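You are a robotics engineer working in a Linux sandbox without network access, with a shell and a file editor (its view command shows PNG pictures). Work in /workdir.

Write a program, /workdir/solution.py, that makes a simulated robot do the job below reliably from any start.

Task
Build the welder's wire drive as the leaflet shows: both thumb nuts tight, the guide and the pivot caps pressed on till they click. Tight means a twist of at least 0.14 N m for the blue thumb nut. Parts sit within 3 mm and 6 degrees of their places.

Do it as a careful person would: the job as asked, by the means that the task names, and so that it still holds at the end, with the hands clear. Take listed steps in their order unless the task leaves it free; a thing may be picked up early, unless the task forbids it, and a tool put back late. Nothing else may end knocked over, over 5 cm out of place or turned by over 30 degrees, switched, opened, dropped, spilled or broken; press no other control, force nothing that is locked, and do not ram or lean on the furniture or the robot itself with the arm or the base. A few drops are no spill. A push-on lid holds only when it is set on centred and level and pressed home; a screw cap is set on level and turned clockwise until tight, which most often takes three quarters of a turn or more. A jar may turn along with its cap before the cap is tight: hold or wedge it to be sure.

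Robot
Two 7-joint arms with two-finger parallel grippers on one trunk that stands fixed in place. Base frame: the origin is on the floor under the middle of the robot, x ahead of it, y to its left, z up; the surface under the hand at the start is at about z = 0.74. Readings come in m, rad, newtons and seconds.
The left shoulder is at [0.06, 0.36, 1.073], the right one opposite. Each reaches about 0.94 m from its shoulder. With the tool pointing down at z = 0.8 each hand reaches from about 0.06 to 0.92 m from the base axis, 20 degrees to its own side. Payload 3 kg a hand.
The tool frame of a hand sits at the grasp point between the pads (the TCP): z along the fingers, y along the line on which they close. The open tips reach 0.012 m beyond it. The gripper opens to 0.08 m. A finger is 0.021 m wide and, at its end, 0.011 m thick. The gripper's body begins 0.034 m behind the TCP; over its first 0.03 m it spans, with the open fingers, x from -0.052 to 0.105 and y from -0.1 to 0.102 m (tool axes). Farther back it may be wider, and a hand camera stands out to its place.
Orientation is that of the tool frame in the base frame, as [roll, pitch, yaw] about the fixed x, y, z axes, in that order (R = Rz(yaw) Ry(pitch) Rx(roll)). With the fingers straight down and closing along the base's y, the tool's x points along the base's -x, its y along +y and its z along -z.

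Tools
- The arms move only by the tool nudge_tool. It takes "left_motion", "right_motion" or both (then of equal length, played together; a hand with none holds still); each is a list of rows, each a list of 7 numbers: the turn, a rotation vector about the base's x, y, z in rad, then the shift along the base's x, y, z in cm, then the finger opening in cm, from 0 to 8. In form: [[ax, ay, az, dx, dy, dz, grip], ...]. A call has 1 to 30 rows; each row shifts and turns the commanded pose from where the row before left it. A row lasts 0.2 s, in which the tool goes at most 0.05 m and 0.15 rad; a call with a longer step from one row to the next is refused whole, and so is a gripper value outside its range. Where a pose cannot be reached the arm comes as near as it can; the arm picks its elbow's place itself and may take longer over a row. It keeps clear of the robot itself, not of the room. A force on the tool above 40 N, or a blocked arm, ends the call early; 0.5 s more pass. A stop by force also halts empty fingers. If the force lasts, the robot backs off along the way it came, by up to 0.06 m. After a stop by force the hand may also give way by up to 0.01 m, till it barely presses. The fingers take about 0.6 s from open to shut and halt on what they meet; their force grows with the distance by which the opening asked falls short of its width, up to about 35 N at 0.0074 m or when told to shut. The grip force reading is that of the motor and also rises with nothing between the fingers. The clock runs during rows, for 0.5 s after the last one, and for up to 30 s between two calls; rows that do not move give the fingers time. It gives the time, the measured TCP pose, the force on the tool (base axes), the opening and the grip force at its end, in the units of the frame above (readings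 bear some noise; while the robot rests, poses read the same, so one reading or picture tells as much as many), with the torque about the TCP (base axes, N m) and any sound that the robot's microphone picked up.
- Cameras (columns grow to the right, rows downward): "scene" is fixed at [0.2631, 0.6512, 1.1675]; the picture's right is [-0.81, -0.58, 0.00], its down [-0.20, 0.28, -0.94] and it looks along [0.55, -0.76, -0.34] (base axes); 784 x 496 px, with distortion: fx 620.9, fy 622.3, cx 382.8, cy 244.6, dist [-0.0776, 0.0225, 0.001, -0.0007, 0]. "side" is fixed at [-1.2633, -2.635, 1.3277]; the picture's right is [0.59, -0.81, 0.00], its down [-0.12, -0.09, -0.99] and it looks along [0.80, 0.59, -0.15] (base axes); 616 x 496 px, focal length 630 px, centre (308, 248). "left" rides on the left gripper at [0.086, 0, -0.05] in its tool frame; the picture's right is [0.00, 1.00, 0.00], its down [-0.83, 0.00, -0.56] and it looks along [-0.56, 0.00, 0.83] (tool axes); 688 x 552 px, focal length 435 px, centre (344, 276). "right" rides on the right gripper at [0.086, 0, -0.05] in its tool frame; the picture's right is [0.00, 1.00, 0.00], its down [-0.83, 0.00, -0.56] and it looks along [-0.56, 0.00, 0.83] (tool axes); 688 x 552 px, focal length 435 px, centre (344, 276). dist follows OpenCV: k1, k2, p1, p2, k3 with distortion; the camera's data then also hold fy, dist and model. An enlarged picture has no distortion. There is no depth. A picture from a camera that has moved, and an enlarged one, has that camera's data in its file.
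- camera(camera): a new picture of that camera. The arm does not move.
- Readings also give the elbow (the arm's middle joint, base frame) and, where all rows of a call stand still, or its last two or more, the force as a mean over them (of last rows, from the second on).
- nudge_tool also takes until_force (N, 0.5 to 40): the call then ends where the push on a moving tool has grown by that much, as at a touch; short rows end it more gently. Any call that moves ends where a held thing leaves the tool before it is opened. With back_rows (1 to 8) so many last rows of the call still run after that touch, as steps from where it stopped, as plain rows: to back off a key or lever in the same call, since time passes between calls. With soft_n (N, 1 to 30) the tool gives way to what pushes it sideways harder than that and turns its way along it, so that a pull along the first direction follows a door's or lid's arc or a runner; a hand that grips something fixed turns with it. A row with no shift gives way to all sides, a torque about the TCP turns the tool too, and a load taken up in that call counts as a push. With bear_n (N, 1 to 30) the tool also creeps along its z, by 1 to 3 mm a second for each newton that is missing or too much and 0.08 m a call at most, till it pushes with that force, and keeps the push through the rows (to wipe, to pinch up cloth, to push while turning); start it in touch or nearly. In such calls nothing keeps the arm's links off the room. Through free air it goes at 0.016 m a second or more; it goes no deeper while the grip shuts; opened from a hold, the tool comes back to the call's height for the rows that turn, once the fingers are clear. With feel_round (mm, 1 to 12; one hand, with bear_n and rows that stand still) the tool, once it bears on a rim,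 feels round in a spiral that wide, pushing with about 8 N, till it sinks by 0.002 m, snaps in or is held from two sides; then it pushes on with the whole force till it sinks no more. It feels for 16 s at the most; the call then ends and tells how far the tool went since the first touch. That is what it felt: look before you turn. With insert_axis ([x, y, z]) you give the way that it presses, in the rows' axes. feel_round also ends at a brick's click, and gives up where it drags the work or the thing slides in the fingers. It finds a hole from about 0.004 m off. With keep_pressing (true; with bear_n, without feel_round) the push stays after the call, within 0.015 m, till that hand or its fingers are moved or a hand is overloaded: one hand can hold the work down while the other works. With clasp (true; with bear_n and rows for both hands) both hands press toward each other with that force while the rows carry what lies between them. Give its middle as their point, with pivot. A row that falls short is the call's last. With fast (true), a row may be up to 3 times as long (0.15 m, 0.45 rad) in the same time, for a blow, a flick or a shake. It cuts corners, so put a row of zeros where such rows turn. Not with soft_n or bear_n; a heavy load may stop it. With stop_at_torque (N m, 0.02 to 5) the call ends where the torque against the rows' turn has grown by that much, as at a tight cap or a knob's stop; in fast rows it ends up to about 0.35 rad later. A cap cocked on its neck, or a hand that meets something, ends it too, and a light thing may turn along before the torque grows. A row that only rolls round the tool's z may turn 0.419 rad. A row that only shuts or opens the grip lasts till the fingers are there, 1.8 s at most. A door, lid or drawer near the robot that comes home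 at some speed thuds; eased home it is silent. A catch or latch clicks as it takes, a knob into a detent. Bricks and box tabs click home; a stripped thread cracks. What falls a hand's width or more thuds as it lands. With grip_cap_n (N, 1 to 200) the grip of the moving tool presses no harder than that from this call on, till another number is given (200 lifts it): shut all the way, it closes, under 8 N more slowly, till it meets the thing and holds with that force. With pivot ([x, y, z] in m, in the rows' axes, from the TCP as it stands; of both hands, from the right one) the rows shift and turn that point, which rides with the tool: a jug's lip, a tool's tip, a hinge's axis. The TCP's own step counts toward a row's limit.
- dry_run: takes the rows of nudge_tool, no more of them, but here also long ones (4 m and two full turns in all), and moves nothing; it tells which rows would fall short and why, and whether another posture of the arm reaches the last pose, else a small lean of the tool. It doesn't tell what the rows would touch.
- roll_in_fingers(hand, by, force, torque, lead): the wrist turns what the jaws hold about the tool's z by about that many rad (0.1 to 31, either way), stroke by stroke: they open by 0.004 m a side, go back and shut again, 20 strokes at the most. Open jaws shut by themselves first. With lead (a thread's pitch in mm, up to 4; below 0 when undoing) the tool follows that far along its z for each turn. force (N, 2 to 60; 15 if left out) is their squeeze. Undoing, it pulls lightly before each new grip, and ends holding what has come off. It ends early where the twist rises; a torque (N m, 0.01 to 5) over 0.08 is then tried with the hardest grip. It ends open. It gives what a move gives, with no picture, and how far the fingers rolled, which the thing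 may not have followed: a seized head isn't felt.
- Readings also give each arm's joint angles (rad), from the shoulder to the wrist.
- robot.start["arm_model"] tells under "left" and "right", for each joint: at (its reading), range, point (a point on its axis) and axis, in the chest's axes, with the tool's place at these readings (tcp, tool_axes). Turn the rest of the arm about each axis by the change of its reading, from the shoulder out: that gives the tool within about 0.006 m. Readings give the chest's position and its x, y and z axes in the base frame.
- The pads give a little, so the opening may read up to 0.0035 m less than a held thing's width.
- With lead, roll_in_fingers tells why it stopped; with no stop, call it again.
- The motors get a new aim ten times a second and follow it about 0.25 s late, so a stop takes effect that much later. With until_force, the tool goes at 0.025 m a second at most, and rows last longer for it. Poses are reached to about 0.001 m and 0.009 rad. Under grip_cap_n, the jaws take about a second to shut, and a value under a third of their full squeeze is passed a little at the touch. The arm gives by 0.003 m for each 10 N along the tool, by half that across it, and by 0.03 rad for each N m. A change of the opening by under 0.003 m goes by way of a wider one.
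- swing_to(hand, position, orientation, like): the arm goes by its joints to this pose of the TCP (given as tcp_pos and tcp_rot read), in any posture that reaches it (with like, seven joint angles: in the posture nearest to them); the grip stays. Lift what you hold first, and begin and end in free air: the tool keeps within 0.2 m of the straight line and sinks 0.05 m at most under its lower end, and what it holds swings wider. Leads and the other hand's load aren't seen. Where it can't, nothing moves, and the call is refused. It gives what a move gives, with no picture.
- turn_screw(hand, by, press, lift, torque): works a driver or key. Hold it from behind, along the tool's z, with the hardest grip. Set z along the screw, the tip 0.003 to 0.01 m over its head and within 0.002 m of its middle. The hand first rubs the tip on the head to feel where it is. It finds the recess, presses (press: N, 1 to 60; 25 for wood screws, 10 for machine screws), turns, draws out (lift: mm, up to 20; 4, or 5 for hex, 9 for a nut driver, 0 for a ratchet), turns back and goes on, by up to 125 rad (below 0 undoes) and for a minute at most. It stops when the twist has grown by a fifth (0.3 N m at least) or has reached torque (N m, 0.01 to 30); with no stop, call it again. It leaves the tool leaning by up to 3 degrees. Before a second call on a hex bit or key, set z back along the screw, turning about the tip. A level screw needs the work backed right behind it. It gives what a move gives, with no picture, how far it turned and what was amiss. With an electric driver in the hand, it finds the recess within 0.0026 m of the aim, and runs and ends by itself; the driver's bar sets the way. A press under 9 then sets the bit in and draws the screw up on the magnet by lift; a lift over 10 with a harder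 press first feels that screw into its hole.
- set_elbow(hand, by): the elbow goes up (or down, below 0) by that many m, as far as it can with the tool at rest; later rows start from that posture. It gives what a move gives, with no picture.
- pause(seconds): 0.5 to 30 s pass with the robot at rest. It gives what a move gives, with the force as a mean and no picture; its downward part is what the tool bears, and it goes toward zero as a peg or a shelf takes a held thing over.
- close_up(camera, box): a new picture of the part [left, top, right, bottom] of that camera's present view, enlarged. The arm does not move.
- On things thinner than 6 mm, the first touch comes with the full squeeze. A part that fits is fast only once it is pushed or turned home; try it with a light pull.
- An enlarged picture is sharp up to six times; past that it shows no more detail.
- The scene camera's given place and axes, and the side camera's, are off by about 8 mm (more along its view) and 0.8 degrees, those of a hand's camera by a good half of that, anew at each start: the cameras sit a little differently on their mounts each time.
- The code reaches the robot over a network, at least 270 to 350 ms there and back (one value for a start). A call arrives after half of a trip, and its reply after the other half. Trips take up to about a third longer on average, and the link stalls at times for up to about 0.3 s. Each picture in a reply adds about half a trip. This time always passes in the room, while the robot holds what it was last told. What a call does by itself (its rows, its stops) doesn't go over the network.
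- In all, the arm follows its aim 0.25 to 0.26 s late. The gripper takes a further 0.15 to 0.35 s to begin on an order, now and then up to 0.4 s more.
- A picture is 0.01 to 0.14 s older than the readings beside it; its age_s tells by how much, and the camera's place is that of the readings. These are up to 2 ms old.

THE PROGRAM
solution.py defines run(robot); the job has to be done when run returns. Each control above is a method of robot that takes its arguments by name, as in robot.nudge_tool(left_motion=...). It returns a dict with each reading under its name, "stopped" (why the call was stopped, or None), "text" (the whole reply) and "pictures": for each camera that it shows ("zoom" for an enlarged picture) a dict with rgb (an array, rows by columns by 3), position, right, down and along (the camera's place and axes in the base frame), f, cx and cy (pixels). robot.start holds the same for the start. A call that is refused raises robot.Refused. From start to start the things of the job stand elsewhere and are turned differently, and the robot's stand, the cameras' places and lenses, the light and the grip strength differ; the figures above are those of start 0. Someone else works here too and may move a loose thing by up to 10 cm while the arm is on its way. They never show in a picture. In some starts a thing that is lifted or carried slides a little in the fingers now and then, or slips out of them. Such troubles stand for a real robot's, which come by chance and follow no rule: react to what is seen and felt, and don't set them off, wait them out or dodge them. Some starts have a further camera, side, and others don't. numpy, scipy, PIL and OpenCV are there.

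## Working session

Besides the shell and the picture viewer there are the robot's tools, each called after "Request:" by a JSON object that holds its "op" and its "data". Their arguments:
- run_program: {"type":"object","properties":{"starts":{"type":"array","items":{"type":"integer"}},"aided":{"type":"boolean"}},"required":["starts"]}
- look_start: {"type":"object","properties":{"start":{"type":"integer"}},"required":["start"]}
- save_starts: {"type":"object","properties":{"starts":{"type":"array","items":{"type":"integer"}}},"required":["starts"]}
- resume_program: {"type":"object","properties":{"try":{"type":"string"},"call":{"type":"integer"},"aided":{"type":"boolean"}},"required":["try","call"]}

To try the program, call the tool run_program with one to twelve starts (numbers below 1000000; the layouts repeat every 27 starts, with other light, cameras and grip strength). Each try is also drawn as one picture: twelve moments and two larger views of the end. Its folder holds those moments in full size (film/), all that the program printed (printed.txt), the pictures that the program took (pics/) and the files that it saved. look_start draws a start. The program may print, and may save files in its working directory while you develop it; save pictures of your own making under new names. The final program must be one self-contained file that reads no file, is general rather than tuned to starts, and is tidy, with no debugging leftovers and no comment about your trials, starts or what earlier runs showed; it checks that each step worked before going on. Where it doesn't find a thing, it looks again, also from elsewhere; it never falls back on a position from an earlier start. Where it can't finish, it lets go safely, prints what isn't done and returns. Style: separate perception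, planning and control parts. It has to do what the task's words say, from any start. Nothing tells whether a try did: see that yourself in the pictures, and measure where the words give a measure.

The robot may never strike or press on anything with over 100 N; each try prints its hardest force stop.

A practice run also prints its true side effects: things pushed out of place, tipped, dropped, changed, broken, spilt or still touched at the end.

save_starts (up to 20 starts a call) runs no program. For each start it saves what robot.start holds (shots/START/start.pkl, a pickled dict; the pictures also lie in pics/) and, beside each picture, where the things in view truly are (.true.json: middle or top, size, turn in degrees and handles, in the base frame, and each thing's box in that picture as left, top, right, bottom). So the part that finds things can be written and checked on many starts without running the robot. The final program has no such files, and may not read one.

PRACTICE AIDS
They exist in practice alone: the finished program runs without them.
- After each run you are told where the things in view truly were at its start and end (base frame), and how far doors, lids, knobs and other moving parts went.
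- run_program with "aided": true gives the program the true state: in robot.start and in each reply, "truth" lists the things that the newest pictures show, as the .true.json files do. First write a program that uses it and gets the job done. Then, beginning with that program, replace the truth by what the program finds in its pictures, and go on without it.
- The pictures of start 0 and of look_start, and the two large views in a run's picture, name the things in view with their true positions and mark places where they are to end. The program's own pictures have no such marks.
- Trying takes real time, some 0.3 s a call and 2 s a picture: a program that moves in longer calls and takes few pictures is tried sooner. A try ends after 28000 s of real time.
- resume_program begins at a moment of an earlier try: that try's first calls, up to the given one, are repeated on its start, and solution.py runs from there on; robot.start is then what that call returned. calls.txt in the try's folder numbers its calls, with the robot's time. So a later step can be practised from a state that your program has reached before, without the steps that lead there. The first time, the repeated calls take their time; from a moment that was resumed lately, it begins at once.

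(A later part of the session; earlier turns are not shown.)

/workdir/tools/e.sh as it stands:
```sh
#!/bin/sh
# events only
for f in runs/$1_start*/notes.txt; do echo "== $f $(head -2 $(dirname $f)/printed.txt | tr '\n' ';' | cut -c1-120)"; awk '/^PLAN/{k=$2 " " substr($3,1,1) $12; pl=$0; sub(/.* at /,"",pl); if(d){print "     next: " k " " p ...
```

Request:
{"op": "run_program", "data": {"starts": [341,342,343,344,345,346,347,348,349,350,351,352]}}

```text
start 341: the program ran to its end; ended at 1004 s after 420 calls; force stops 0; side effects: none; picture: runs/035_start341/film.png
truly, at the start (base frame, m): drive plate middle [0.786, 0.265, 0.787], turned 10.0 degrees; brass pinion middle [0.663, -0.077, 0.77], turned -101.0 degrees; black roll gear middle [0.685, 0.011, 0.768], turned -101.0 degrees; silver feed roll middle [0.664, -0.145, 0.766], turned -135.0 degrees; red pressure arm middle [0.855, -0.003, 0.773], turned 10.0 degrees; black roll gear middle [0.764, -0.005, 0.768], turned -101.0 degrees; silver feed roll middle [0.715, -0.174, 0.766], turned -101.0 degrees; red pressure arm middle [0.844, -0.139, 0.773], turned 114.0 degrees; blue thumb nut middle [0.722, -0.088, 0.77], turned -101.0 degrees; yellow pivot cap middle [0.783, -0.148, 0.767], turned -101.0 degrees; blue thumb nut middle [0.779, -0.1, 0.77], turned -101.0 degrees; yellow pivot cap middle [0.774, -0.196, 0.767], turned -101.0 degrees; white wire guide middle [0.813, -0.214, 0.774], turned -26.0 degrees; drive parts board middle [0.752, -0.089, 0.75], turned -101.0 degrees
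truly, at the end (base frame, m): drive plate middle [0.785, 0.265, 0.787], turned 9.0 degrees; brass pinion middle [0.795, 0.205, 0.796], turned -101.0 degrees; black roll gear middle [0.762, 0.223, 0.794], turned -101.0 degrees; silver feed roll middle [0.762, 0.223, 0.808], turned -136.0 degrees; red pressure arm middle [0.736, 0.252, 0.815], turned 10.0 degrees; black roll gear middle [0.821, 0.233, 0.794], turned -98.0 degrees; silver feed roll middle [0.821, 0.233, 0.808], turned -102.0 degrees; red pressure arm middle [0.836, 0.269, 0.815], turned -172.0 degrees; blue thumb nut middle [0.762, 0.223, 0.824], turned -147.0 degrees; yellow pivot cap middle [0.712, 0.248, 0.833], turned -102.0 degrees; blue thumb nut middle [0.821, 0.233, 0.824], turned 25.0 degrees; yellow pivot cap middle [0.86, 0.272, 0.833], turned -103.0 degrees; white wire guide middle [0.788, 0.247, 0.806], turned 9.0 degrees

start 342: the program ran to its end; ended at 841 s after 389 calls; force stops 0; side effects: none; picture: runs/035_start342/film.png
truly, at the start (base frame, m): drive plate middle [0.728, 0.132, 0.787], turned 176.0 degrees; brass pinion middle [0.646, -0.154, 0.77], turned -83.0 degrees; black roll gear middle [0.64, -0.064, 0.768], turned -83.0 degrees; silver feed roll middle [0.648, -0.217, 0.766], turned -79.0 degrees; red pressure arm middle [0.829, -0.078, 0.773], turned 92.0 degrees; black roll gear middle [0.719, -0.055, 0.768], turned -83.0 degrees; silver feed roll middle [0.721, -0.243, 0.766], turned 142.0 degrees; red pressure arm middle [0.83, -0.162, 0.773], turned -83.0 degrees; blue thumb nut middle [0.718, -0.165, 0.77], turned -105.0 degrees; yellow pivot cap middle [0.691, -0.113, 0.767], turned -19.0 degrees; blue thumb nut middle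 [0.763, -0.14, 0.77], turned -83.0 degrees; yellow pivot cap middle [0.788, -0.233, 0.767], turned -83.0 degrees; white wire guide middle [0.731, -0.103, 0.774], turned -13.0 degrees; drive parts board middle [0.734, -0.139, 0.75], turned -83.0 degrees
truly, at the end (base frame, m): drive plate middle [0.728, 0.133, 0.787], turned 176.0 degrees; brass pinion middle [0.732, 0.194, 0.796], turned -84.0 degrees; black roll gear middle [0.76, 0.168, 0.794], turned -84.0 degrees; silver feed roll middle [0.701, 0.172, 0.808], turned -81.0 degrees; red pressure arm middle [0.678, 0.141, 0.815], turned -5.0 degrees; black roll gear middle [0.701, 0.172, 0.794], turned -64.0 degrees; silver feed roll middle [0.76, 0.168, 0.808], turned 142.0 degrees; red pressure arm middle [0.779, 0.135, 0.815], turned 176.0 degrees; blue thumb nut middle [0.761, 0.168, 0.824], turned 169.0 degrees; yellow pivot cap middle [0.803, 0.133, 0.833], turned -19.0 degrees; blue thumb nut middle [0.701, 0.172, 0.824], turned -168.0 degrees; yellow pivot cap middle [0.654, 0.143, 0.833], turned -83.0 degrees; white wire guide middle [0.729, 0.152, 0.806], turned -3.0 degrees; drive parts board middle [0.734, -0.139, 0.75], turned -83.0 degrees

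start 343: the program ran to its end; ended at 759 s after 342 calls; force stops 0; side effects: none; picture: runs/035_start343/film.png
truly, at the start (base frame, m): drive plate middle [0.671, 0.436, 0.787], turned 32.0 degrees; brass pinion middle [0.629, 0.003, 0.77], turned -7.0 degrees; black roll gear middle [0.666, 0.082, 0.768], turned -100.0 degrees; silver feed roll middle [0.637, -0.058, 0.766], turned -8.0 degrees; red pressure arm middle [0.838, 0.041, 0.773], turned -100.0 degrees; black roll gear middle [0.722, 0.041, 0.768], turned 170.0 degrees; silver feed roll middle [0.698, -0.102, 0.766], turned -100.0 degrees; red pressure arm middle [0.816, -0.072, 0.773], turned 63.0 degrees; blue thumb nut middle [0.704, -0.016, 0.77], turned -100.0 degrees; yellow pivot cap middle [0.789, 0.053, 0.767], turned -24.0 degrees; blue thumb nut middle [0.738, 0.094, 0.77], turned -152.0 degrees; yellow pivot cap middle [0.737, -0.135, 0.767], turned 27.0 degrees; white wire guide middle [0.731, -0.06, 0.774], turned 47.0 degrees
truly, at the end (base frame, m): drive plate middle [0.67, 0.436, 0.787], turned 32.0 degrees; brass pinion middle [0.703, 0.385, 0.796], turned -12.0 degrees; black roll gear middle [0.664, 0.389, 0.794], turned -95.0 degrees; silver feed roll middle [0.665, 0.389, 0.808], turned -9.0 degrees; red pressure arm middle [0.716, 0.46, 0.815], turned -149.0 degrees; black roll gear middle [0.715, 0.421, 0.794], turned 170.0 degrees; silver feed roll middle [0.715, 0.421, 0.808], turned -90.0 degrees; red pressure arm middle [0.63, 0.405, 0.815], turned 33.0 degrees; blue thumb nut middle [0.715, 0.421, 0.824], turned -168.0 degrees; yellow pivot cap middle [0.609, 0.392, 0.833], turned -27.0 degrees; blue thumb nut middle [0.665, 0.389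, 0.824], turned 125.0 degrees; yellow pivot cap middle [0.737, 0.472, 0.833], turned 26.0 degrees; white wire guide middle [0.68, 0.42, 0.806], turned 32.0 degrees

start 344: the program ran to its end; ended at 945 s after 433 calls; force stops 0; side effects: none; picture: runs/035_start344/film.png
truly, at the start (base frame, m): drive plate middle [0.786, 0.225, 0.787], turned -27.0 degrees; brass pinion middle [0.662, -0.143, 0.77], turned -111.0 degrees; black roll gear middle [0.679, -0.059, 0.768], turned -89.0 degrees; silver feed roll middle [0.666, -0.233, 0.766], turned 157.0 degrees; red pressure arm middle [0.856, -0.066, 0.773], turned -89.0 degrees; black roll gear middle [0.756, -0.087, 0.768], turned 81.0 degrees; silver feed roll middle [0.772, -0.253, 0.766], turned 6.0 degrees; red pressure arm middle [0.85, -0.206, 0.773], turned 180.0 degrees; blue thumb nut middle [0.727, -0.237, 0.77], turned -87.0 degrees; yellow pivot cap middle [0.719, -0.189, 0.767], turned -91.0 degrees; blue thumb nut middle [0.793, -0.148, 0.77], turned -89.0 degrees; yellow pivot cap middle [0.835, -0.259, 0.767], turned 108.0 degrees; white wire guide middle [0.817, -0.087, 0.774], turned 71.0 degrees; drive parts board middle [0.765, -0.143, 0.75], turned -89.0 degrees
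truly, at the end (base frame, m): drive plate middle [0.772, 0.228, 0.787], turned -27.0 degrees; brass pinion middle [0.744, 0.173, 0.796], turned -111.0 degrees; black roll gear middle [0.728, 0.208, 0.794], turned -89.0 degrees; silver feed roll middle [0.728, 0.208, 0.808], turned 156.0 degrees; red pressure arm middle [0.815, 0.2, 0.815], turned 153.0 degrees; black roll gear middle [0.782, 0.181, 0.794], turned 79.0 degrees; silver feed roll middle [0.782, 0.181, 0.808], turned 6.0 degrees; red pressure arm middle [0.724, 0.247, 0.815], turned -27.0 degrees; blue thumb nut middle [0.728, 0.208, 0.824], turned -150.0 degrees; yellow pivot cap middle [0.703, 0.258, 0.833], turned -91.0 degrees; blue thumb nut middle [0.782, 0.181, 0.824], turned -93.0 degrees; yellow pivot cap middle [0.836, 0.189, 0.833], turned 118.0 degrees; white wire guide middle [0.763, 0.211, 0.806], turned -27.0 degrees

start 345: the program ran to its end; ended at 856 s after 400 calls; force stops 0; side effects: none; picture: runs/035_start345/film.png
truly, at the start (base frame, m): drive plate middle [0.719, 0.283, 0.787], turned 1.0 degrees; brass pinion middle [0.657, -0.131, 0.77], turned 4.0 degrees; black roll gear middle [0.623, -0.022, 0.768], turned -66.0 degrees; silver feed roll middle [0.689, -0.184, 0.766], turned -66.0 degrees; red pressure arm middle [0.789, 0.041, 0.773], turned -66.0 degrees; black roll gear middle [0.7, -0.029, 0.768], turned 30.0 degrees; silver feed roll middle [0.732, -0.137, 0.766], turned 152.0 degrees; red pressure arm middle [0.837, -0.043, 0.773], turned -83.0 degrees; blue thumb nut middle [0.71, -0.082, 0.77], turned -66.0 degrees; yellow pivot cap middle [0.688, 0.026, 0.767], turned 31.0 degrees; blue thumb nut middle [0.763, -0.059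, 0.77], turned -66.0 degrees; yellow pivot cap middle [0.83, -0.113, 0.767], turned 175.0 degrees; white wire guide middle [0.773, -0.109, 0.774], turned 116.0 degrees; drive parts board middle [0.735, -0.066, 0.75], turned -66.0 degrees
truly, at the end (base frame, m): drive plate middle [0.719, 0.282, 0.787], turned 1.0 degrees; brass pinion middle [0.719, 0.221, 0.796], turned 4.0 degrees; black roll gear middle [0.689, 0.245, 0.794], turned -63.0 degrees; silver feed roll middle [0.689, 0.245, 0.808], turned -67.0 degrees; red pressure arm middle [0.668, 0.277, 0.815], turned 0.0 degrees; black roll gear middle [0.749, 0.246, 0.794], turned 59.0 degrees; silver feed roll middle [0.749, 0.246, 0.808], turned 152.0 degrees; red pressure arm middle [0.77, 0.279, 0.815], turned 179.0 degrees; blue thumb nut middle [0.689, 0.245, 0.824], turned -166.0 degrees; yellow pivot cap middle [0.644, 0.277, 0.833], turned 31.0 degrees; blue thumb nut middle [0.749, 0.246, 0.824], turned -23.0 degrees; yellow pivot cap middle [0.794, 0.278, 0.833], turned -176.0 degrees; white wire guide middle [0.719, 0.264, 0.806], turned -179.0 degrees

start 346: the program ran to its end; ended at 1041 s after 438 calls; force stops 0; side effects: none; picture: runs/035_start346/film.png
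truly, at the start (base frame, m): drive plate middle [0.841, 0.235, 0.787], turned -79.0 degrees; brass pinion middle [0.653, -0.094, 0.77], turned 110.0 degrees; black roll gear middle [0.669, 0.011, 0.768], turned -91.0 degrees; silver feed roll middle [0.652, -0.159, 0.766], turned -145.0 degrees; red pressure arm middle [0.846, -0.001, 0.773], turned -91.0 degrees; black roll gear middle [0.749, 0.01, 0.768], turned -91.0 degrees; silver feed roll middle [0.746, -0.182, 0.766], turned -71.0 degrees; red pressure arm middle [0.844, -0.111, 0.773], turned -91.0 degrees; blue thumb nut middle [0.718, -0.106, 0.77], turned -25.0 degrees; yellow pivot cap middle [0.828, -0.184, 0.767], turned -144.0 degrees; blue thumb nut middle [0.781, -0.081, 0.77], turned -91.0 degrees; yellow pivot cap middle [0.794, -0.176, 0.767], turned -91.0 degrees; white wire guide middle [0.719, -0.041, 0.774], turned 38.0 degrees; drive parts board middle [0.753, -0.075, 0.75], turned -91.0 degrees
truly, at the end (base frame, m): drive plate middle [0.824, 0.244, 0.787], turned -72.0 degrees; brass pinion middle [0.766, 0.225, 0.796], turned 108.0 degrees; black roll gear middle [0.798, 0.204, 0.794], turned -94.0 degrees; silver feed roll middle [0.78, 0.261, 0.808], turned -146.0 degrees; red pressure arm middle [0.836, 0.194, 0.815], turned 107.0 degrees; black roll gear middle [0.78, 0.261, 0.794], turned -80.0 degrees; silver feed roll middle [0.798, 0.204, 0.808], turned -72.0 degrees; red pressure arm middle [0.804, 0.291, 0.815], turned -72.0 degrees; blue thumb nut middle [0.78, 0.261, 0.824], turned -26.0 degrees; yellow pivot cap middle [0.842, 0.171, 0.833], turned -144.0 degrees; blue thumb nut middle [0.798, 0.204, 0.824], turned 169.0 degrees; yellow pivot cap middle [0.796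, 0.314, 0.833], turned -92.0 degrees; white wire guide middle [0.807, 0.238, 0.806], turned 108.0 degrees

start 347: the program ran to its end; ended at 788 s after 356 calls; force stops 0; side effects: none; picture: runs/035_start347/film.png
truly, at the start (base frame, m): drive plate middle [0.664, 0.273, 0.787], turned -180.0 degrees; brass pinion middle [0.627, -0.028, 0.77], turned -97.0 degrees; black roll gear middle [0.692, -0.046, 0.768], turned -91.0 degrees; silver feed roll middle [0.644, 0.07, 0.766], turned -175.0 degrees; red pressure arm middle [0.837, 0.05, 0.773], turned -99.0 degrees; black roll gear middle [0.707, 0.018, 0.768], turned 85.0 degrees; silver feed roll middle [0.651, -0.122, 0.766], turned 23.0 degrees; red pressure arm middle [0.805, -0.078, 0.773], turned -97.0 degrees; blue thumb nut middle [0.792, 0.068, 0.77], turned 21.0 degrees; yellow pivot cap middle [0.753, -0.09, 0.767], turned -97.0 degrees; blue thumb nut middle [0.745, -0.042, 0.77], turned -97.0 degrees; yellow pivot cap middle [0.756, 0.016, 0.767], turned 51.0 degrees; white wire guide middle [0.797, -0.154, 0.774], turned -172.0 degrees; drive parts board middle [0.717, -0.034, 0.75], turned -97.0 degrees
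truly, at the end (base frame, m): drive plate middle [0.664, 0.274, 0.787], turned -180.0 degrees; brass pinion middle [0.664, 0.335, 0.796], turned -104.0 degrees; black roll gear middle [0.694, 0.31, 0.794], turned -111.0 degrees; silver feed roll middle [0.634, 0.311, 0.808], turned -175.0 degrees; red pressure arm middle [0.613, 0.278, 0.815], turned 0.0 degrees; black roll gear middle [0.634, 0.31, 0.794], turned 88.0 degrees; silver feed roll middle [0.694, 0.311, 0.808], turned 22.0 degrees; red pressure arm middle [0.715, 0.278, 0.815], turned -180.0 degrees; blue thumb nut middle [0.634, 0.311, 0.824], turned -21.0 degrees; yellow pivot cap middle [0.589, 0.278, 0.833], turned -95.0 degrees; blue thumb nut middle [0.694, 0.311, 0.824], turned -170.0 degrees; yellow pivot cap middle [0.739, 0.278, 0.833], turned 50.0 degrees; white wire guide middle [0.664, 0.292, 0.806], turned -180.0 degrees

start 348: the program ran to its end; ended at 813 s after 369 calls; force stops 1, the hardest at 40 N; side effects: none; picture: runs/035_start348/film.png
truly, at the start (base frame, m): drive plate middle [0.684, 0.312, 0.787], turned -116.0 degrees; brass pinion middle [0.625, -0.097, 0.77], turned -81.0 degrees; black roll gear middle [0.6, -0.014, 0.768], turned 76.0 degrees; silver feed roll middle [0.638, -0.181, 0.766], turned -81.0 degrees; red pressure arm middle [0.793, 0.011, 0.773], turned -81.0 degrees; black roll gear middle [0.696, 0.005, 0.768], turned -81.0 degrees; silver feed roll middle [0.708, -0.171, 0.766], turned -81.0 degrees; red pressure arm middle [0.81, -0.098, 0.773], turned -81.0 degrees; blue thumb nut middle [0.685, -0.088, 0.77], turned -81.0 degrees; yellow pivot cap middle [0.819, -0.17, 0.767], turned -54.0 degrees; blue thumb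 nut middle [0.742, -0.079, 0.77], turned -81.0 degrees; yellow pivot cap middle [0.77, -0.171, 0.767], turned -81.0 degrees; white wire guide middle [0.753, -0.027, 0.774], turned -81.0 degrees; drive parts board middle [0.714, -0.079, 0.75], turned -81.0 degrees
truly, at the end (base frame, m): drive plate middle [0.682, 0.312, 0.787], turned -116.0 degrees; brass pinion middle [0.627, 0.339, 0.796], turned -78.0 degrees; black roll gear middle [0.636, 0.301, 0.794], turned 78.0 degrees; silver feed roll middle [0.662, 0.355, 0.808], turned -81.0 degrees; red pressure arm middle [0.7, 0.36, 0.815], turned -116.0 degrees; black roll gear middle [0.662, 0.356, 0.794], turned -85.0 degrees; silver feed roll middle [0.636, 0.301, 0.808], turned -82.0 degrees; red pressure arm middle [0.656, 0.268, 0.815], turned 63.0 degrees; blue thumb nut middle [0.662, 0.355, 0.824], turned -144.0 degrees; yellow pivot cap middle [0.645, 0.247, 0.833], turned -54.0 degrees; blue thumb nut middle [0.636, 0.301, 0.824], turned -155.0 degrees; yellow pivot cap middle [0.711, 0.382, 0.833], turned -79.0 degrees; white wire guide middle [0.666, 0.32, 0.806], turned -116.0 degrees

start 349: the program ran to its end; ended at 946 s after 427 calls; force stops 0; side effects: none; picture: runs/035_start349/film.png
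truly, at the start (base frame, m): drive plate middle [0.76, 0.223, 0.787], turned 35.0 degrees; brass pinion middle [0.658, -0.059, 0.77], turned 6.0 degrees; black roll gear middle [0.68, 0.002, 0.768], turned -90.0 degrees; silver feed roll middle [0.674, -0.173, 0.766], turned -90.0 degrees; red pressure arm middle [0.857, -0.008, 0.773], turned -90.0 degrees; black roll gear middle [0.76, 0.002, 0.768], turned -90.0 degrees; silver feed roll middle [0.744, -0.173, 0.766], turned -90.0 degrees; red pressure arm middle [0.856, -0.118, 0.773], turned -90.0 degrees; blue thumb nut middle [0.735, -0.088, 0.77], turned -90.0 degrees; yellow pivot cap middle [0.811, -0.18, 0.767], turned 2.0 degrees; blue thumb nut middle [0.793, -0.089, 0.77], turned -90.0 degrees; yellow pivot cap middle [0.817, 0.028, 0.767], turned 116.0 degrees; white wire guide middle [0.77, -0.13, 0.774], turned -39.0 degrees; drive parts board middle [0.765, -0.083, 0.75], turned -90.0 degrees
truly, at the end (base frame, m): drive plate middle [0.76, 0.223, 0.787], turned 35.0 degrees; brass pinion middle [0.795, 0.172, 0.796], turned 9.0 degrees; black roll gear middle [0.756, 0.175, 0.794], turned -89.0 degrees; silver feed roll middle [0.756, 0.175, 0.808], turned -89.0 degrees; red pressure arm middle [0.804, 0.248, 0.815], turned -146.0 degrees; black roll gear middle [0.806, 0.209, 0.794], turned -87.0 degrees; silver feed roll middle [0.806, 0.209, 0.808], turned -88.0 degrees; red pressure arm middle [0.721, 0.19, 0.815], turned 36.0 degrees; blue thumb nut middle [0.756, 0.175, 0.824], turned -172.0 degrees; yellow pivot cap middle [0.824, 0.262, 0.833], turned 2.0 degrees; blue thumb nut middle [0.806, 0.209, 0.824], turned 170.0 degrees; yellow pivot cap middle [0.701, 0.176, 0.833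], turned 116.0 degrees; white wire guide middle [0.77, 0.208, 0.806], turned 35.0 degrees

start 350: the program ran to its end; ended at 939 s after 421 calls; force stops 0; side effects: none; picture: runs/035_start350/film.png
truly, at the start (base frame, m): drive plate middle [0.819, 0.223, 0.787], turned 20.0 degrees; brass pinion middle [0.654, -0.084, 0.77], turned 83.0 degrees; black roll gear middle [0.696, 0.016, 0.768], turned -109.0 degrees; silver feed roll middle [0.636, -0.158, 0.766], turned 15.0 degrees; red pressure arm middle [0.86, -0.05, 0.773], turned -109.0 degrees; black roll gear middle [0.771, -0.01, 0.768], turned -109.0 degrees; silver feed roll middle [0.733, -0.147, 0.766], turned -103.0 degrees; red pressure arm middle [0.823, -0.154, 0.773], turned -109.0 degrees; blue thumb nut middle [0.734, -0.086, 0.77], turned -13.0 degrees; yellow pivot cap middle [0.681, -0.036, 0.767], turned 152.0 degrees; blue thumb nut middle [0.773, -0.106, 0.77], turned -109.0 degrees; yellow pivot cap middle [0.754, -0.2, 0.767], turned -109.0 degrees; white wire guide middle [0.807, -0.065, 0.774], turned -109.0 degrees; drive parts board middle [0.748, -0.092, 0.75], turned -109.0 degrees
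truly, at the end (base frame, m): drive plate middle [0.793, 0.227, 0.787], turned 10.0 degrees; brass pinion middle [0.804, 0.167, 0.796], turned 79.0 degrees; black roll gear middle [0.77, 0.185, 0.794], turned -98.0 degrees; silver feed roll middle [0.77, 0.185, 0.808], turned 15.0 degrees; red pressure arm middle [0.844, 0.231, 0.815], turned -170.0 degrees; black roll gear middle [0.829, 0.195, 0.794], turned -95.0 degrees; silver feed roll middle [0.829, 0.195, 0.808], turned -101.0 degrees; red pressure arm middle [0.744, 0.214, 0.815], turned 12.0 degrees; blue thumb nut middle [0.829, 0.195, 0.824], turned -117.0 degrees; yellow pivot cap middle [0.72, 0.209, 0.833], turned 154.0 degrees; blue thumb nut middle [0.77, 0.185, 0.824], turned -169.0 degrees; yellow pivot cap middle [0.868, 0.235, 0.833], turned -109.0 degrees; white wire guide middle [0.796, 0.209, 0.806], turned -170.0 degrees

start 351: the program ran to its end; ended at 990 s after 446 calls; force stops 0; side effects: none; picture: runs/035_start351/film.png
truly, at the start (base frame, m): drive plate middle [0.759, 0.191, 0.787], turned 15.0 degrees; brass pinion middle [0.714, -0.11, 0.77], turned 173.0 degrees; black roll gear middle [0.768, -0.007, 0.768], turned 96.0 degrees; silver feed roll middle [0.69, -0.179, 0.766], turned -110.0 degrees; red pressure arm middle [0.906, -0.103, 0.773], turned 160.0 degrees; black roll gear middle [0.848, -0.035, 0.768], turned 145.0 degrees; silver feed roll middle [0.756, -0.202, 0.766], turned -110.0 degrees; red pressure arm middle [0.88, -0.187, 0.773], turned -110.0 degrees; blue thumb nut middle [0.753, -0.072, 0.77], turned -114.0 degrees; yellow pivot cap middle [0.791, -0.17, 0.767], turned 147.0 degrees; blue thumb nut middle [0.83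, -0.138, 0.77], turned -110.0 degrees; yellow pivot cap middle [0.839, -0.235, 0.767], turned -74.0 degrees; white wire guide middle [0.803, -0.088, 0.774], turned 19.0 degrees; drive parts board middle [0.805, -0.124, 0.75], turned -110.0 degrees
truly, at the end (base frame, m): drive plate middle [0.758, 0.192, 0.787], turned 15.0 degrees; brass pinion middle [0.773, 0.133, 0.796], turned 171.0 degrees; black roll gear middle [0.738, 0.149, 0.794], turned 106.0 degrees; silver feed roll middle [0.796, 0.164, 0.808], turned -109.0 degrees; red pressure arm middle [0.808, 0.201, 0.815], turned -167.0 degrees; black roll gear middle [0.796, 0.164, 0.794], turned 157.0 degrees; silver feed roll middle [0.738, 0.149, 0.808], turned -110.0 degrees; red pressure arm middle [0.71, 0.174, 0.815], turned 15.0 degrees; blue thumb nut middle [0.738, 0.148, 0.824], turned 163.0 degrees; yellow pivot cap middle [0.831, 0.206, 0.833], turned 148.0 degrees; blue thumb nut middle [0.796, 0.164, 0.824], turned -117.0 degrees; yellow pivot cap middle [0.686, 0.168, 0.833], turned -73.0 degrees; white wire guide middle [0.762, 0.174, 0.806], turned 15.0 degrees

start 352: the program ran to its end; ended at 796 s after 365 calls; force stops 0; side effects: none; picture: runs/035_start352/film.png
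truly, at the start (base frame, m): drive plate middle [0.646, 0.218, 0.787], turned 90.0 degrees; brass pinion middle [0.628, -0.066, 0.77], turned -90.0 degrees; black roll gear middle [0.619, 0.033, 0.768], turned 163.0 degrees; silver feed roll middle [0.628, -0.151, 0.766], turned -90.0 degrees; red pressure arm middle [0.809, 0.015, 0.773], turned -90.0 degrees; black roll gear middle [0.712, 0.024, 0.768], turned -90.0 degrees; silver feed roll middle [0.698, -0.151, 0.766], turned -90.0 degrees; red pressure arm middle [0.81, -0.095, 0.773], turned -90.0 degrees; blue thumb nut middle [0.702, -0.033, 0.77], turned 115.0 degrees; yellow pivot cap middle [0.673, -0.097, 0.767], turned -15.0 degrees; blue thumb nut middle [0.761, -0.16, 0.77], turned -118.0 degrees; yellow pivot cap middle [0.752, -0.117, 0.767], turned 38.0 degrees; white wire guide middle [0.617, -0.021, 0.774], turned -78.0 degrees; drive parts board middle [0.718, -0.061, 0.75], turned -90.0 degrees
truly, at the end (base frame, m): drive plate middle [0.645, 0.218, 0.787], turned 90.0 degrees; brass pinion middle [0.706, 0.218, 0.796], turned -92.0 degrees; black roll gear middle [0.682, 0.188, 0.794], turned 163.0 degrees; silver feed roll middle [0.682, 0.188, 0.808], turned -89.0 degrees; red pressure arm middle [0.649, 0.269, 0.815], turned -91.0 degrees; black roll gear middle [0.682, 0.248, 0.794], turned -94.0 degrees; silver feed roll middle [0.682, 0.248, 0.808], turned -92.0 degrees; red pressure arm middle [0.65, 0.167, 0.815], turned 91.0 degrees; blue thumb nut middle [0.682, 0.188, 0.824], turned 21.0 degrees; yellow pivot cap middle [0.65, 0.143, 0.833], turned -15.0 degrees; blue thumb nut middle [0.682, 0.248, 0.824], turned 0.0 degrees; yellow pivot cap middle [0.65, 0.293,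 0.833], turned 37.0 degrees; white wire guide middle [0.664, 0.218, 0.806], turned -90.0 degrees
```

```bash
cd /workdir && sh tools/e.sh 035; grep -l "Not done" runs/035_*/printed.txt; for d in runs/035_*; do echo $d $(tail -1 $d/printed.txt); done
```

```text
== runs/035_start341/notes.txt 
 guide r0: SETBACK the white wire guide isn't where it was line 247
 next: guide r0 [ 830. -189. 788.] to [652. -95. 760.] 
== runs/035_start342/notes.txt 
== runs/035_start343/notes.txt 
== runs/035_start344/notes.txt 
== runs/035_start345/notes.txt 
 arm l0: SETBACK the red pressure arm isn't where it was line 559
 next: arm l0 [733. -4. 784.] to [645. 277. 802.] 
 DROP cap r8 [ 830. -112. 779.] to [ 656. -123. 760.] stop p[ 711.9 -118. 792.2] line 721
 next: cap r0 [ 803. -112. 777.] to [ 656. -123. 760.] 
== runs/035_start346/notes.txt 
 DROP gear l0 [669. 10. 774.] to [778. 260. 786.] stop p[688.8 127.1 798.5] line 162
 next: gear l0 [749. 8. 774.] to [778. 260. 786.] 
== runs/035_start347/notes.txt 
 guide r0: SETBACK the white wire guide isn't where it was line 238
 next: guide r0 [ 769. -121. 788.] to [618. -82. 760.] 
== runs/035_start348/notes.txt 
== runs/035_start349/notes.txt 
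 roll r0: SETBACK the silver feed roll isn't where it was line 349
 next: roll r0 [ 688. -150. 774.] to [676. -98. 760.] 
== runs/035_start350/notes.txt 
 DROP gear l0 [697. 16. 774.] to [770. 184. 786.] stop p[743.7 74.6 812.4] line 159
 next: gear l0 [704. 27. 774.] to [770. 184. 786.] 
== runs/035_start351/notes.txt 
 arm l0: SETBACK the red pressure arm isn't where it was line 677
 next: arm l0 [683. 10. 764.] to [833. 208. 802.] 
== runs/035_start352/notes.txt 
runs/035_start341
runs/035_start342
runs/035_start343
runs/035_start344
runs/035_start345
runs/035_start346
runs/035_start347
runs/035_start348
runs/035_start349
runs/035_start350
runs/035_start351
runs/035_start352
```

```bash
cd /workdir && python3 tools/final.py && sed -n 1,520p final/solution.py
```

```text
unused anywhere: ['run']
1953 lines; over 120 columns: []
"""Builds the welder's wire drive with a two-armed robot.

The file has five parts: the model (sizes of the robot and of the parts), perception,
planning, control, and the job that ties them together. Lengths are in metres.
"""
import re
from contextlib import suppress
from dataclasses import dataclass, field, replace
from functools import cache
from itertools import chain, combinations, permutations, product

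import cv2
import numpy as np
from scipy.ndimage import gaussian_filter1d, map_coordinates, maximum_filter1d
from scipy.optimize import least_squares
from scipy.spatial.transform import Rotation

# ======================================================================================
# Model
# ======================================================================================

MM = 0.001
DEG = np.pi / 180
UP, LEVEL = np.array([0.0, 0.0, 1.0]), np.array([1.0, 1.0, 0.0])


def millimetres(*rows):
    return tuple(tuple(value * MM for value in row) for row in rows)


# The robot. Tool axes: z along the fingers, y along the closing line, x toward the camera.
SHOULDER = {"left": np.array([0.06, 0.36, 1.073]), "right": np.array([0.06, -0.36, 1.073])}
YAW_RANGE = {"left": (-3.648, 2.077), "right": (-2.077, 3.648)}  # from the arm's bearing
ARM_LENGTH, WRIST_OFFSET, WRIST_TO_TCP = 0.719, 0.088, 0.207
TOOL_DOWN = np.diag([-1.0, 1.0, -1.0])
CAMERA_AT = np.array([0.086, 0.0, -0.0504])
CAMERA_ALONG = np.array([-0.5623, 0.0, 0.827])
TIP = 12 * MM
FINGER_HALF_WIDTH = 10.5 * MM
FINGER_PROFILE = millimetres((12, 11), (2, 14), (-8, 17), (-20, 22), (-30, 27))  # (z, thickness)
BODY_PROFILES = (  # half the width along y, and corners (x, z): housing, box behind it, camera, wrist
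    (102 * MM, millimetres((-33, -105), (-20, -34), (20, -34), (33, -105))),
    (16 * MM, millimetres((-55, -87), (-55, -46), (-20, -46))),
    (16 * MM, millimetres((30, -90), (74, -65), (98, -48), (114, -72))),
    (45 * MM, millimetres((-46, -140), (-46, -100), (-30, -100))))
FULL_OPEN = 80 * MM
JAW_PLAY = 4.5 * MM
ARM_GIVE = 0.3 * MM  # for each newton along the fingers
TURN_STEP, ROLL_STEP = 0.135, 0.3  # per row: any turn, and a turn about the fingers

TABLE_Z = 0.74
BOARD_HEIGHT, BOARD_HALF = 20 * MM, 125 * MM
PLATE_HEIGHT, PLATE_HALF = 46 * MM, np.array([102, 66]) * MM

# The plate's frame: origin in the middle of its top face, x along its length, y to the motor.
SCREWS = np.array([[-90, -54, 1], [90, -54, 1], [90, 54, 1], [-90, 54, 1]]) * MM
SCREW_RADIUS = 3.5 * MM
THREAD_PITCH = 1 * MM


def rot_z(angle):
    c, s = np.cos(angle), np.sin(angle)
    return np.array([[c, -s, 0.0], [s, c, 0.0], [0.0, 0.0, 1.0]])


def rot_y(angle):
    c, s = np.cos(angle), np.sin(angle)
    return np.array([[c, 0.0, s], [0.0, 1.0, 0.0], [-s, 0.0, c]])


def wrap(angle, period=2 * np.pi):
    return (angle + period / 2) % period - period / 2


def norm(vector):
    return np.linalg.norm(vector, axis=-1)


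def grid_round(centre, radius, step):
    ticks = np.arange(-radius, radius + step, step)
    offsets = np.stack(np.meshgrid(ticks, ticks, [0.0]), axis=-1).reshape(-1, 3)
    return centre + offsets[norm(offsets) <= radius]


@dataclass
class Pose:
    """Place and turn about the vertical of a thing that stands upright."""
    pos: np.ndarray
    yaw: float = 0.0

    def place(self, local):
        return self.pos + np.asarray(local) @ rot_z(self.yaw).T

    def local(self, points):
        return (np.asarray(points) - self.pos) @ rot_z(self.yaw)

    def raised(self, height):
        return replace(self, pos=self.pos + height * UP)


@dataclass
class ToolPose(Pose):
    """Pose of a hand. At yaw 0 its camera is on the robot's side; a positive lean
    swings the fingertips away from the camera, about the closing line."""
    lean: float = 0.0

    @property
    def axes(self):
        return rot_z(self.yaw) @ rot_y(-self.lean) @ TOOL_DOWN

    def shifted(self, shift):
        return replace(self, pos=self.pos + shift)

    def at_least(self, z):
        return self.raised(max(0.0, z - self.pos[2]))

    def blend(self, other, share):
        return ToolPose(self.pos + share * (other.pos - self.pos),
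                        self.yaw + share * (other.yaw - self.yaw),
                        self.lean + share * (other.lean - self.lean))


@dataclass(frozen=True)
class Grip:
    """A way to hold a part: the jaws' width, the height of the fingertips over its foot,
    the middle between the pads on its x axis (and `aside` of it), and the closing line's angle to
    its y axis (None: any). Jaws on `flat` faces square the part up, so they may come down `askew`."""
    width: float
    tips: float
    offset: float = 0.0
    angle: float | None = None
    flat: bool = False
    askew: float = 0.0
    aside: float = 0.0

    @property
    def middle(self):
        return np.array([self.offset, self.aside, 0.0])

    @property
    def opening(self):
        span = (self.width + 2 * FINGER_HALF_WIDTH * abs(np.sin(self.askew))) / np.cos(self.askew)
        return min(span + 2 * JAW_PLAY, FULL_OPEN)


@dataclass(frozen=True, eq=False)
class Fall:
    """How a part of some kind lies when it has fallen over: its axes and its foot in a level
    frame whose x axis points to the side that has to go up, by `turn_up`, to tip it back."""
    kind: "Kind"
    axes: np.ndarray
    foot: np.ndarray
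    turn_up: float


@dataclass(frozen=True, eq=False)
class Kind:
    """A kind of part. Its frame has the origin at the foot of its bore. `bulk` lists upright
    cylinders (x, y, radius, top) that cover it; `period` is the turn after which it looks
    the same (0: it is round). Each way of lying after a `fall` counts as a kind of its own."""
    name: str
    height: float
    bulk: tuple
    grips: tuple
    period: float = 0.0
    fall: Fall | None = None

    @property
    def standing(self):
        return self.fall.kind if self.fall else self

    @property
    def middle(self):
        """Its middle, on its foot."""
        x, y, radius, _ = np.array(self.bulk).T
        return np.array([(x - radius).min() + (x + radius).max(), (y - radius).min() + (y + radius).max(), 0]) / 2

    @property
    def radius(self):
        bulk = np.array(self.bulk)
        return (norm(bulk[:, :2] - self.middle[:2]) + bulk[:, 2]).max()


GEAR = Kind("black roll gear", 16 * MM, millimetres((0, 0, 24, 10), (0, 0, 10, 16)),
            (Grip(47.5 * MM, 2.5 * MM), Grip(20 * MM, 11.5 * MM)))
PINION = Kind("brass pinion", 21 * MM, millimetres((0, 0, 18, 10), (0, 0, 9, 21)), (Grip(18 * MM, 12.5 * MM),))
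GUIDE = Kind("white wire guide", 28 * MM, millimetres((0, 0, 10.5, 28)),
             (Grip(15 * MM, 16 * MM, 0, 0.0, True), Grip(12 * MM, 21.5 * MM, 0, 90 * DEG, True)), np.pi)
ROLL = Kind("silver feed roll", 12 * MM, millimetres((0, 0, 18, 12)), (Grip(36 * MM, 2 * MM), Grip(36 * MM, 7 * MM)))
NUT = Kind("blue thumb nut", 20 * MM, millimetres((0, 0, 13, 20)), (Grip(26 * MM, 12 * MM),))
ARM = Kind("red pressure arm", 24 * MM,
           millimetres((0, 0, 10, 24), (15, 0, 9, 24), (25, 0, 9, 24), (35, 0, 9, 24), (45, 0, 8, 26), (45, 0, 13, 12)),
           (Grip(20 * MM, 12 * MM, 0, 0.0), Grip(63 * MM, 13.5 * MM, 21.5 * MM, 90 * DEG),
            *(Grip(15 * MM, 13.5 * MM, 33 * MM, 0.0, True, askew * DEG) for askew in (0, -15, 15, -30, 30))), 2 * np.pi)
CAP = Kind("yellow pivot cap", 14 * MM, millimetres((0, 0, 9, 14)), (Grip(18 * MM, 5 * MM), Grip(18 * MM, 9 * MM)))
SNAPPING = (GUIDE, CAP)
FASTENED = (*SNAPPING, NUT)


def fallen_kind(kind, turns, foot, turn_up, *grips):
    """From the turns about z, y and x and the turn back in degrees, and the foot's place in mm."""
    fall = Fall(kind, Rotation.from_euler("zyx", turns, degrees=True).as_matrix(), np.array(foot) * MM, turn_up * DEG)
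    balls = [(fall.foot + fall.axes @ [x, y, z], radius) for x, y, radius, top in kind.bulk
             for z in (min(radius, top / 2), max(top - radius, top / 2))]
    bulk = tuple((x, y, radius, z + radius) for (x, y, z), radius in balls)
    return Kind(f"fallen {kind.name}", max(row[3] for row in bulk), bulk, grips, 2 * np.pi, fall)


END_TO_END = Grip(30 * MM, 3 * MM, 0.0, 90 * DEG, True)
GUIDES_ON_TUBE = (
    fallen_kind(GUIDE, (0, 73.5, 0), (-13.4, 0, 5.2), 66, Grip(15 * MM, 4 * MM, 11 * MM, 0.0, True), END_TO_END),
    fallen_kind(GUIDE, (0, 112, 0), (-13, 0, 15.6), 40, Grip(15 * MM, 3 * MM, 8 * MM, 0.0, True), END_TO_END))
GUIDE_ON_SIDE = fallen_kind(
    GUIDE, (90, 90, 0), (-14, 0, 7.5), 76, Grip(12 * MM, 2 * MM, 18 * MM, 0.0, True), END_TO_END)
ARMS_ON_SIDE = tuple(
    fallen_kind(ARM, (90 * sign, tilt, slope * sign), (x, -21.5 * sign, z), turn_up,
                Grip(63 * MM, 2 * MM, (x + 26.5) * MM, 0.0),
                Grip(span * MM, 6 * MM, (x + 11.5) * MM, 90 * DEG, True, aside=-21.5 * sign * MM))
    for sign in (-1, 1)
    for tilt, slope, x, z, turn_up, span in ((90, 3.8, -18, 10, 66, 25), (112, -2.5, -19.5, 18.4, 35, 28)))


def propped_disc(kind, tilt):
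    """A wheel that lies with one side up on something. It falls flat when it is set down anew."""
    radius, thickness = np.array(kind.bulk[0][2:]) / MM
    sin, cos = np.sin(tilt * DEG), np.cos(tilt * DEG)
    width, tips = 2 * radius * MM, max(3, radius * sin + thickness / 2 * cos - 9) * MM
    grips = [Grip(width, tips, offset * MM, 0.0) for offset in (3, 8, 12)] + [Grip(width, 3 * MM)] * (tilt < 30)
    return fallen_kind(kind, (0, tilt, 0), (-thickness / 2 * sin, 0, radius * sin), 0, *grips)


PROPPED = tuple(propped_disc(kind, tilt) for kind in (GEAR, PINION, ROLL) for tilt in range(17, 60, 10))
FALLEN = (*GUIDES_ON_TUBE, GUIDE_ON_SIDE, *ARMS_ON_SIDE, *PROPPED)
SHAFT_GRIP = Grip(10 * MM, 9 * MM)


@dataclass(frozen=True)
class Seat:
    """Where a part belongs in the plate's frame, and the height of the pin that it goes on."""
    kind: Kind
    x: float
    y: float
    z: float
    pin_top: float
    yaw: float = 0.0

    @property
    def pin_length(self):
        return self.pin_top - self.z

    def on(self, plate):
        return Pose(plate.place([self.x, self.y, self.z]), plate.yaw + self.yaw)

    def __str__(self):
        return f"{self.kind.name} at ({self.x / MM:.0f}, {self.y / MM:.0f}) mm on the plate"


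def seat_of(kind, x, y, z, pin_top, yaw=0.0):
    return Seat(kind, x * MM, y * MM, z * MM, pin_top * MM, yaw * DEG)


SEATED, ENGAGED = 2.5 * MM, 4 * MM  # the most height over a seat, the least depth on a pin

# The leaflet's steps, in their order. An arm is aimed midway between its roll and its stop pin.
SEATS = (
    seat_of(GEAR, -30, -8, 0, 34), seat_of(GEAR, 30, -8, 0, 34),
    seat_of(PINION, 0, -32, 0, 18),
    seat_of(GUIDE, 0, 11, 6, 15),
    seat_of(ROLL, -30, -8, 16, 34), seat_of(ROLL, 30, -8, 16, 34),
    seat_of(NUT, -30, -8, 28, 34), seat_of(NUT, 30, -8, 28, 34),
    seat_of(ARM, -75, 24.5, 16, 49, 0.8), seat_of(ARM, 75, 24.5, 16, 49, 179.2),
    seat_of(CAP, -75, 24.5, 40, 49), seat_of(CAP, 75, 24.5, 40, 49),
)

# What stands on the bare plate, and the plate itself with its motor, as (x, y, radius, top).
PLATE_PINS = millimetres((-30, -8, 5, 34), (30, -8, 5, 34), (0, -32, 4, 18), (-75, 24.5, 4, 49), (75, 24.5, 4, 49),
                         (-50, 36.5, 3, 38), (50, 36.5, 3, 38))
PLATE_BOSSES = millimetres((-75, 24.5, 10, 16), (75, 24.5, 10, 16))
PLATE_BULK = PLATE_PINS + PLATE_BOSSES + millimetres(
    (0, 11, 8, 15), (40, 80, 24, -4), (40, 102, 26, -4),
    *((sign * x, *rest) for sign in (-1, 1) for x, *rest in ((94, 4, 4.5, 28), (94, 12, 4.5, 28), (89, 8, 2.5, 24.5))),
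    *((x, y, 24, 0) for x in np.linspace(-85, 85, 7) for y in np.linspace(-48, 48, 4)))
BOARD_BULK = millimetres((0, 0, 120, 0), *((x, y, radius, 0) for half, count, radius in ((117.5, 20, 9), (100, 7, 22))
                                           for x, y in product(np.linspace(-half, half, count), repeat=2)
                                           if max(abs(x), abs(y)) == half))


def placed_bulk(bulk, pose):
    """Cylinders of a thing as rows of (x, y, top, radius) in the base frame."""
    bulk = np.array(bulk)
    return np.column_stack([pose.place(bulk[:, [0, 1, 3]]), bulk[:, 2]])


def gap_between(one, other):
    """The least level gap between two sets of placed cylinders."""
    return (norm(one[:, None, :2] - other[:, :2]) - one[:, None, 3] - other[:, 3]).min(initial=1.0)


@dataclass(eq=False)
class Part:
    kind: Kind
    pose: Pose

    @property
    def bulk(self):
        return placed_bulk(self.kind.bulk, self.pose)

    def is_at(self, other):
        return self.kind is other.kind and norm(self.pose.pos[:2] - other.pose.pos[:2]) < 10 * MM


@dataclass
class Hold:
    """How a part sits in a hand: its pose in the hand's level frame, and the hand's pose when it took it."""
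    kind: Kind
    grip: Grip
    within: Pose
    taken_at: ToolPose

    @classmethod
    def of(cls, part, grip, tool):
        """The hold that comes about when the jaws close on a standing part and centre it."""
        middle = tool.local(part.pose.place(grip.middle)) * [1, 0, 1]
        yaw = part.pose.yaw - tool.yaw
        if grip.flat:
            yaw -= wrap(yaw + grip.angle, np.pi)
        return cls(part.kind, grip, Pose(middle - rot_z(yaw) @ grip.middle, yaw), tool)

    def part_at(self, tool):
        return Pose(tool.place(self.within.pos), tool.yaw + self.within.yaw)

    def tool_at(self, pose, yaw):
        """The hand's pose that brings the part there, at a yaw near this one."""
        if self.kind.period:
            yaw += wrap(pose.yaw - self.within.yaw - yaw, self.kind.period)
        return ToolPose(pose.pos - rot_z(yaw) @ self.within.pos, yaw, self.taken_at.lean)


@dataclass
class Bench:
    """What is known of the things on the table."""
    plate: Pose
    board: Pose | None = None
    loose: list = field(default_factory=list)
    fitted: list = field(default_factory=list)
    failed_picks: list = field(default_factory=list)

    @property
    def table_z(self):
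        return self.plate.pos[2] - PLATE_HEIGHT

    @property
    def far_edge(self):
        return self.corners()[:, 0].max()

    def corners(self):
        signs = np.array([[1, 1, 0], [1, -1, 0], [-1, -1, 0], [-1, 1, 0]])
        return np.concatenate([self.plate.place(signs * np.r_[PLATE_HALF, 0]), self.board.place(signs * BOARD_HALF)])

    def spots(self, step, margin):
        """Places on the board, on the plate and on the table between them."""
        hull = cv2.convexHull(np.float32(self.corners()[:, :2]))
        spots = grid_round(self.corners().mean(axis=0), 0.3, step)
        return self.on_surface(spots[[cv2.pointPolygonTest(hull, (x, y), True) > margin for x, y, _ in spots]])

    def to_board_edge(self, points):
        return np.abs(BOARD_HALF - np.abs(self.board.local(points)[..., :2]).max(axis=-1))

    def on_surface(self, points):
        """The points, set down on the plate, the board or the table."""
        on_plate = (np.abs(self.plate.local(points)[..., :2]) < PLATE_HALF).all(axis=-1)
        on_board = (np.abs(self.board.local(points)[..., :2]) < BOARD_HALF).all(axis=-1)
        z = np.select([on_plate, on_board], [self.plate.pos[2], self.board.pos[2]], self.table_z)
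        return np.concatenate([points[..., :2], z[..., None]], axis=-1)

    def obstacles(self, but=None):
        fitted = [placed_bulk(seat.kind.bulk, seat.on(self.plate)) for seat in self.fitted]
        loose = [part.bulk for part in self.loose if part is not but]
        bases = [placed_bulk(PLATE_BULK, self.plate), placed_bulk(BOARD_BULK, self.board)]
        return np.concatenate(bases + fitted + loose)

    def failures_at(self, pose):
        """How often a hand has failed to take a part in about this pose."""
        return sum(norm(pose.pos - other.pos) < 10 * MM and abs(wrap(pose.yaw - other.yaw, np.pi)) < 25 * DEG
                   for other in self.failed_picks)

    def is_on_pin(self, part):
        return part.pose.pos[2] > self.plate.pos[2] + 3 * MM

    def knows(self, part):
        return any(part.is_at(known) for known in self.loose)

    def enter(self, part, unseen):
        """Lists a part. If none of its kind is missing, it takes the place of the nearest unseen one."""
        kind = part.kind.standing
        if self.knows(part):
            return
        stale = [known for known in unseen if known.kind.standing is kind and known in self.loose]
        if stale and kind not in self.missing():
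            self.loose.remove(min(stale, key=lambda known: norm(known.pose.pos - part.pose.pos)))
        if kind in self.missing():
            self.loose.append(part)

    def unfitted(self):
        return [seat.kind for seat in SEATS if seat not in self.fitted]

    def missing(self):
        """The kinds of the parts that are neither fitted nor known to be somewhere."""
        kinds = self.unfitted()
        for part in self.loose:
            kinds.remove(part.kind.standing)
        return kinds


# ======================================================================================
# Perception
# ======================================================================================

class View:
    """A picture of a hand camera. `mount` corrects the camera's given place (three shifts
    and three turns in its own axes). Pixel (0, 0) is the middle of the first pixel."""

    def __init__(self, picture, mount=np.zeros(6)):
        self.picture = picture
        self.rgb = picture["rgb"]
        self.f = picture["f"]
        self.centre = np.array([picture["cx"], picture["cy"]]) - 0.5
        u, _, vt = np.linalg.svd(np.column_stack([picture["right"], picture["down"], picture["along"]]))
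        self.origin = np.asarray(picture["position"]) + u @ vt @ mount[:3]
        self.axes = u @ vt @ cv2.Rodrigues(mount[3:])[0]
        self.derived = {}

    def scale(self, point):
        """Pixels to the metre at this point."""
        return self.f / max((point - self.origin) @ self.axes[:, 2], 0.03)

    def project(self, points):
        q = (np.asarray(points) - self.origin) @ self.axes
        return self.centre + self.f * q[..., :2] / np.maximum(q[..., 2:], 1e-3)

    def to_level(self, pixels, z):
        q = (np.asarray(pixels, float) - self.centre) / self.f
        rays = np.concatenate([q, np.ones_like(q[..., :1])], axis=-1) @ self.axes.T
        return self.origin + rays * (z - self.origin[2]) / np.minimum(rays[..., 2:], -1e-3)

    def inside(self, pixels, margin=0):
        height, width = self.rgb.shape[:2]
        u, v = pixels[..., 0], pixels[..., 1]
        return (u >= margin) & (u <= width - 1 - margin) & (v >= margin) & (v <= height - 1 - margin)

    def clear_of_fingers(self, points):
        return self.project(points)[..., 1] < 0.68 * len(self.rgb)

    def remembered(self, make, *settings):
        """The image that `make` derives from this picture; it is made only once."""
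        if (make, settings) not in self.derived:
            self.derived[make, settings] = make(self.rgb, *settings)
        return self.derived[make, settings]

    def edges(self, point):
        """The picture's edge field, at a blur that suits things near this point."""
        return self.remembered(edge_field, max(1.0, round(2 * 0.6 * MM * self.scale(point)) / 2))


def pick(image, pixels):
    """The values of an image at the pixels nearest to these."""
    u, v = (np.clip(np.rint(pixels[..., k]).astype(int), 0, image.shape[1 - k] - 1) for k in range(2))
    return image[v, u]


def tones(rgb, blur):
    """The picture with its dark tones spread out, blurred by so many pixels."""
    return cv2.GaussianBlur(np.sqrt(rgb.astype(np.float32) + 6), (0, 0), blur)


def edge_field(rgb, blur):
    """For each pixel a complex number: the edge's strength (under 1) at twice its normal's angle."""
    image = tones(rgb, blur)
    du, dv = (cv2.Sobel(image, cv2.CV_32F, *order) * blur / 8 for order in ((1, 0), (0, 1)))
    doubled = (du ** 2 - dv ** 2).sum(axis=2) + 2j * (du * dv).sum(axis=2)
    strength = np.sqrt(np.abs(doubled))
    return doubled / np.maximum(strength, 1e-6) / (strength + 0.3)


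def colour_mask(rgb, bounds):
    """Where (red over green, blue over green, brightness) lie within the bounds."""
    red, green, blue = cv2.split(cv2.GaussianBlur(rgb, (0, 0), 0.8).astype(np.float32) + 2)
    return cv2.inRange(cv2.merge([red / green, blue / green, (red + green + blue) / 3 - 2]), *bounds) // 255


# ---- outlines and their fit to a picture ---------------------------------------------

def ring(radius, z, x=0.0, y=0.0, span=(0, 360)):
    """Rows of (point, tangent) along a level circle, from sizes in mm."""
    count = int(np.clip(3 * radius, 20, 44) * (span[1] - span[0]) / 360)
    angle = (span[0] + (span[1] - span[0]) * (np.arange(count) + 0.5) / count) * DEG
    out = np.column_stack([np.cos(angle), np.sin(angle), 0 * angle])
    return np.stack([(radius * out + [x, y, z]) * MM, np.cross(UP, out)], axis=1)


def stroke(start, end, count=9):
    start, end = np.array(start, float), np.array(end, float)
    points = start + np.linspace(0.12, 0.88, count)[:, None] * (end - start)
    return np.stack([points * MM, np.tile((end - start) / norm(end - start), (count, 1))], axis=1)


def flanks(start, end, radius, eye, count):
    """The two sides of a cylinder as seen from the eye."""
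    side = np.cross(np.subtract(end, start), eye - start)
    side *= radius / max(norm(side), 1e-6)
    return np.concatenate([stroke(start + way, end + way, count) for way in (side, -side)])


def box_rim(half_x, half_y, z):
    corners = np.array([[half_x, -half_y, z], [half_x, half_y, z], [-half_x, half_y, z], [-half_x, -half_y, z]])
    return np.concatenate([stroke(corners[k], corners[(k + 1) % 4]) for k in range(4)])


def moved_outline(outline, axes, shift):
    return outline @ axes.T + [shift, np.zeros(3)]
```

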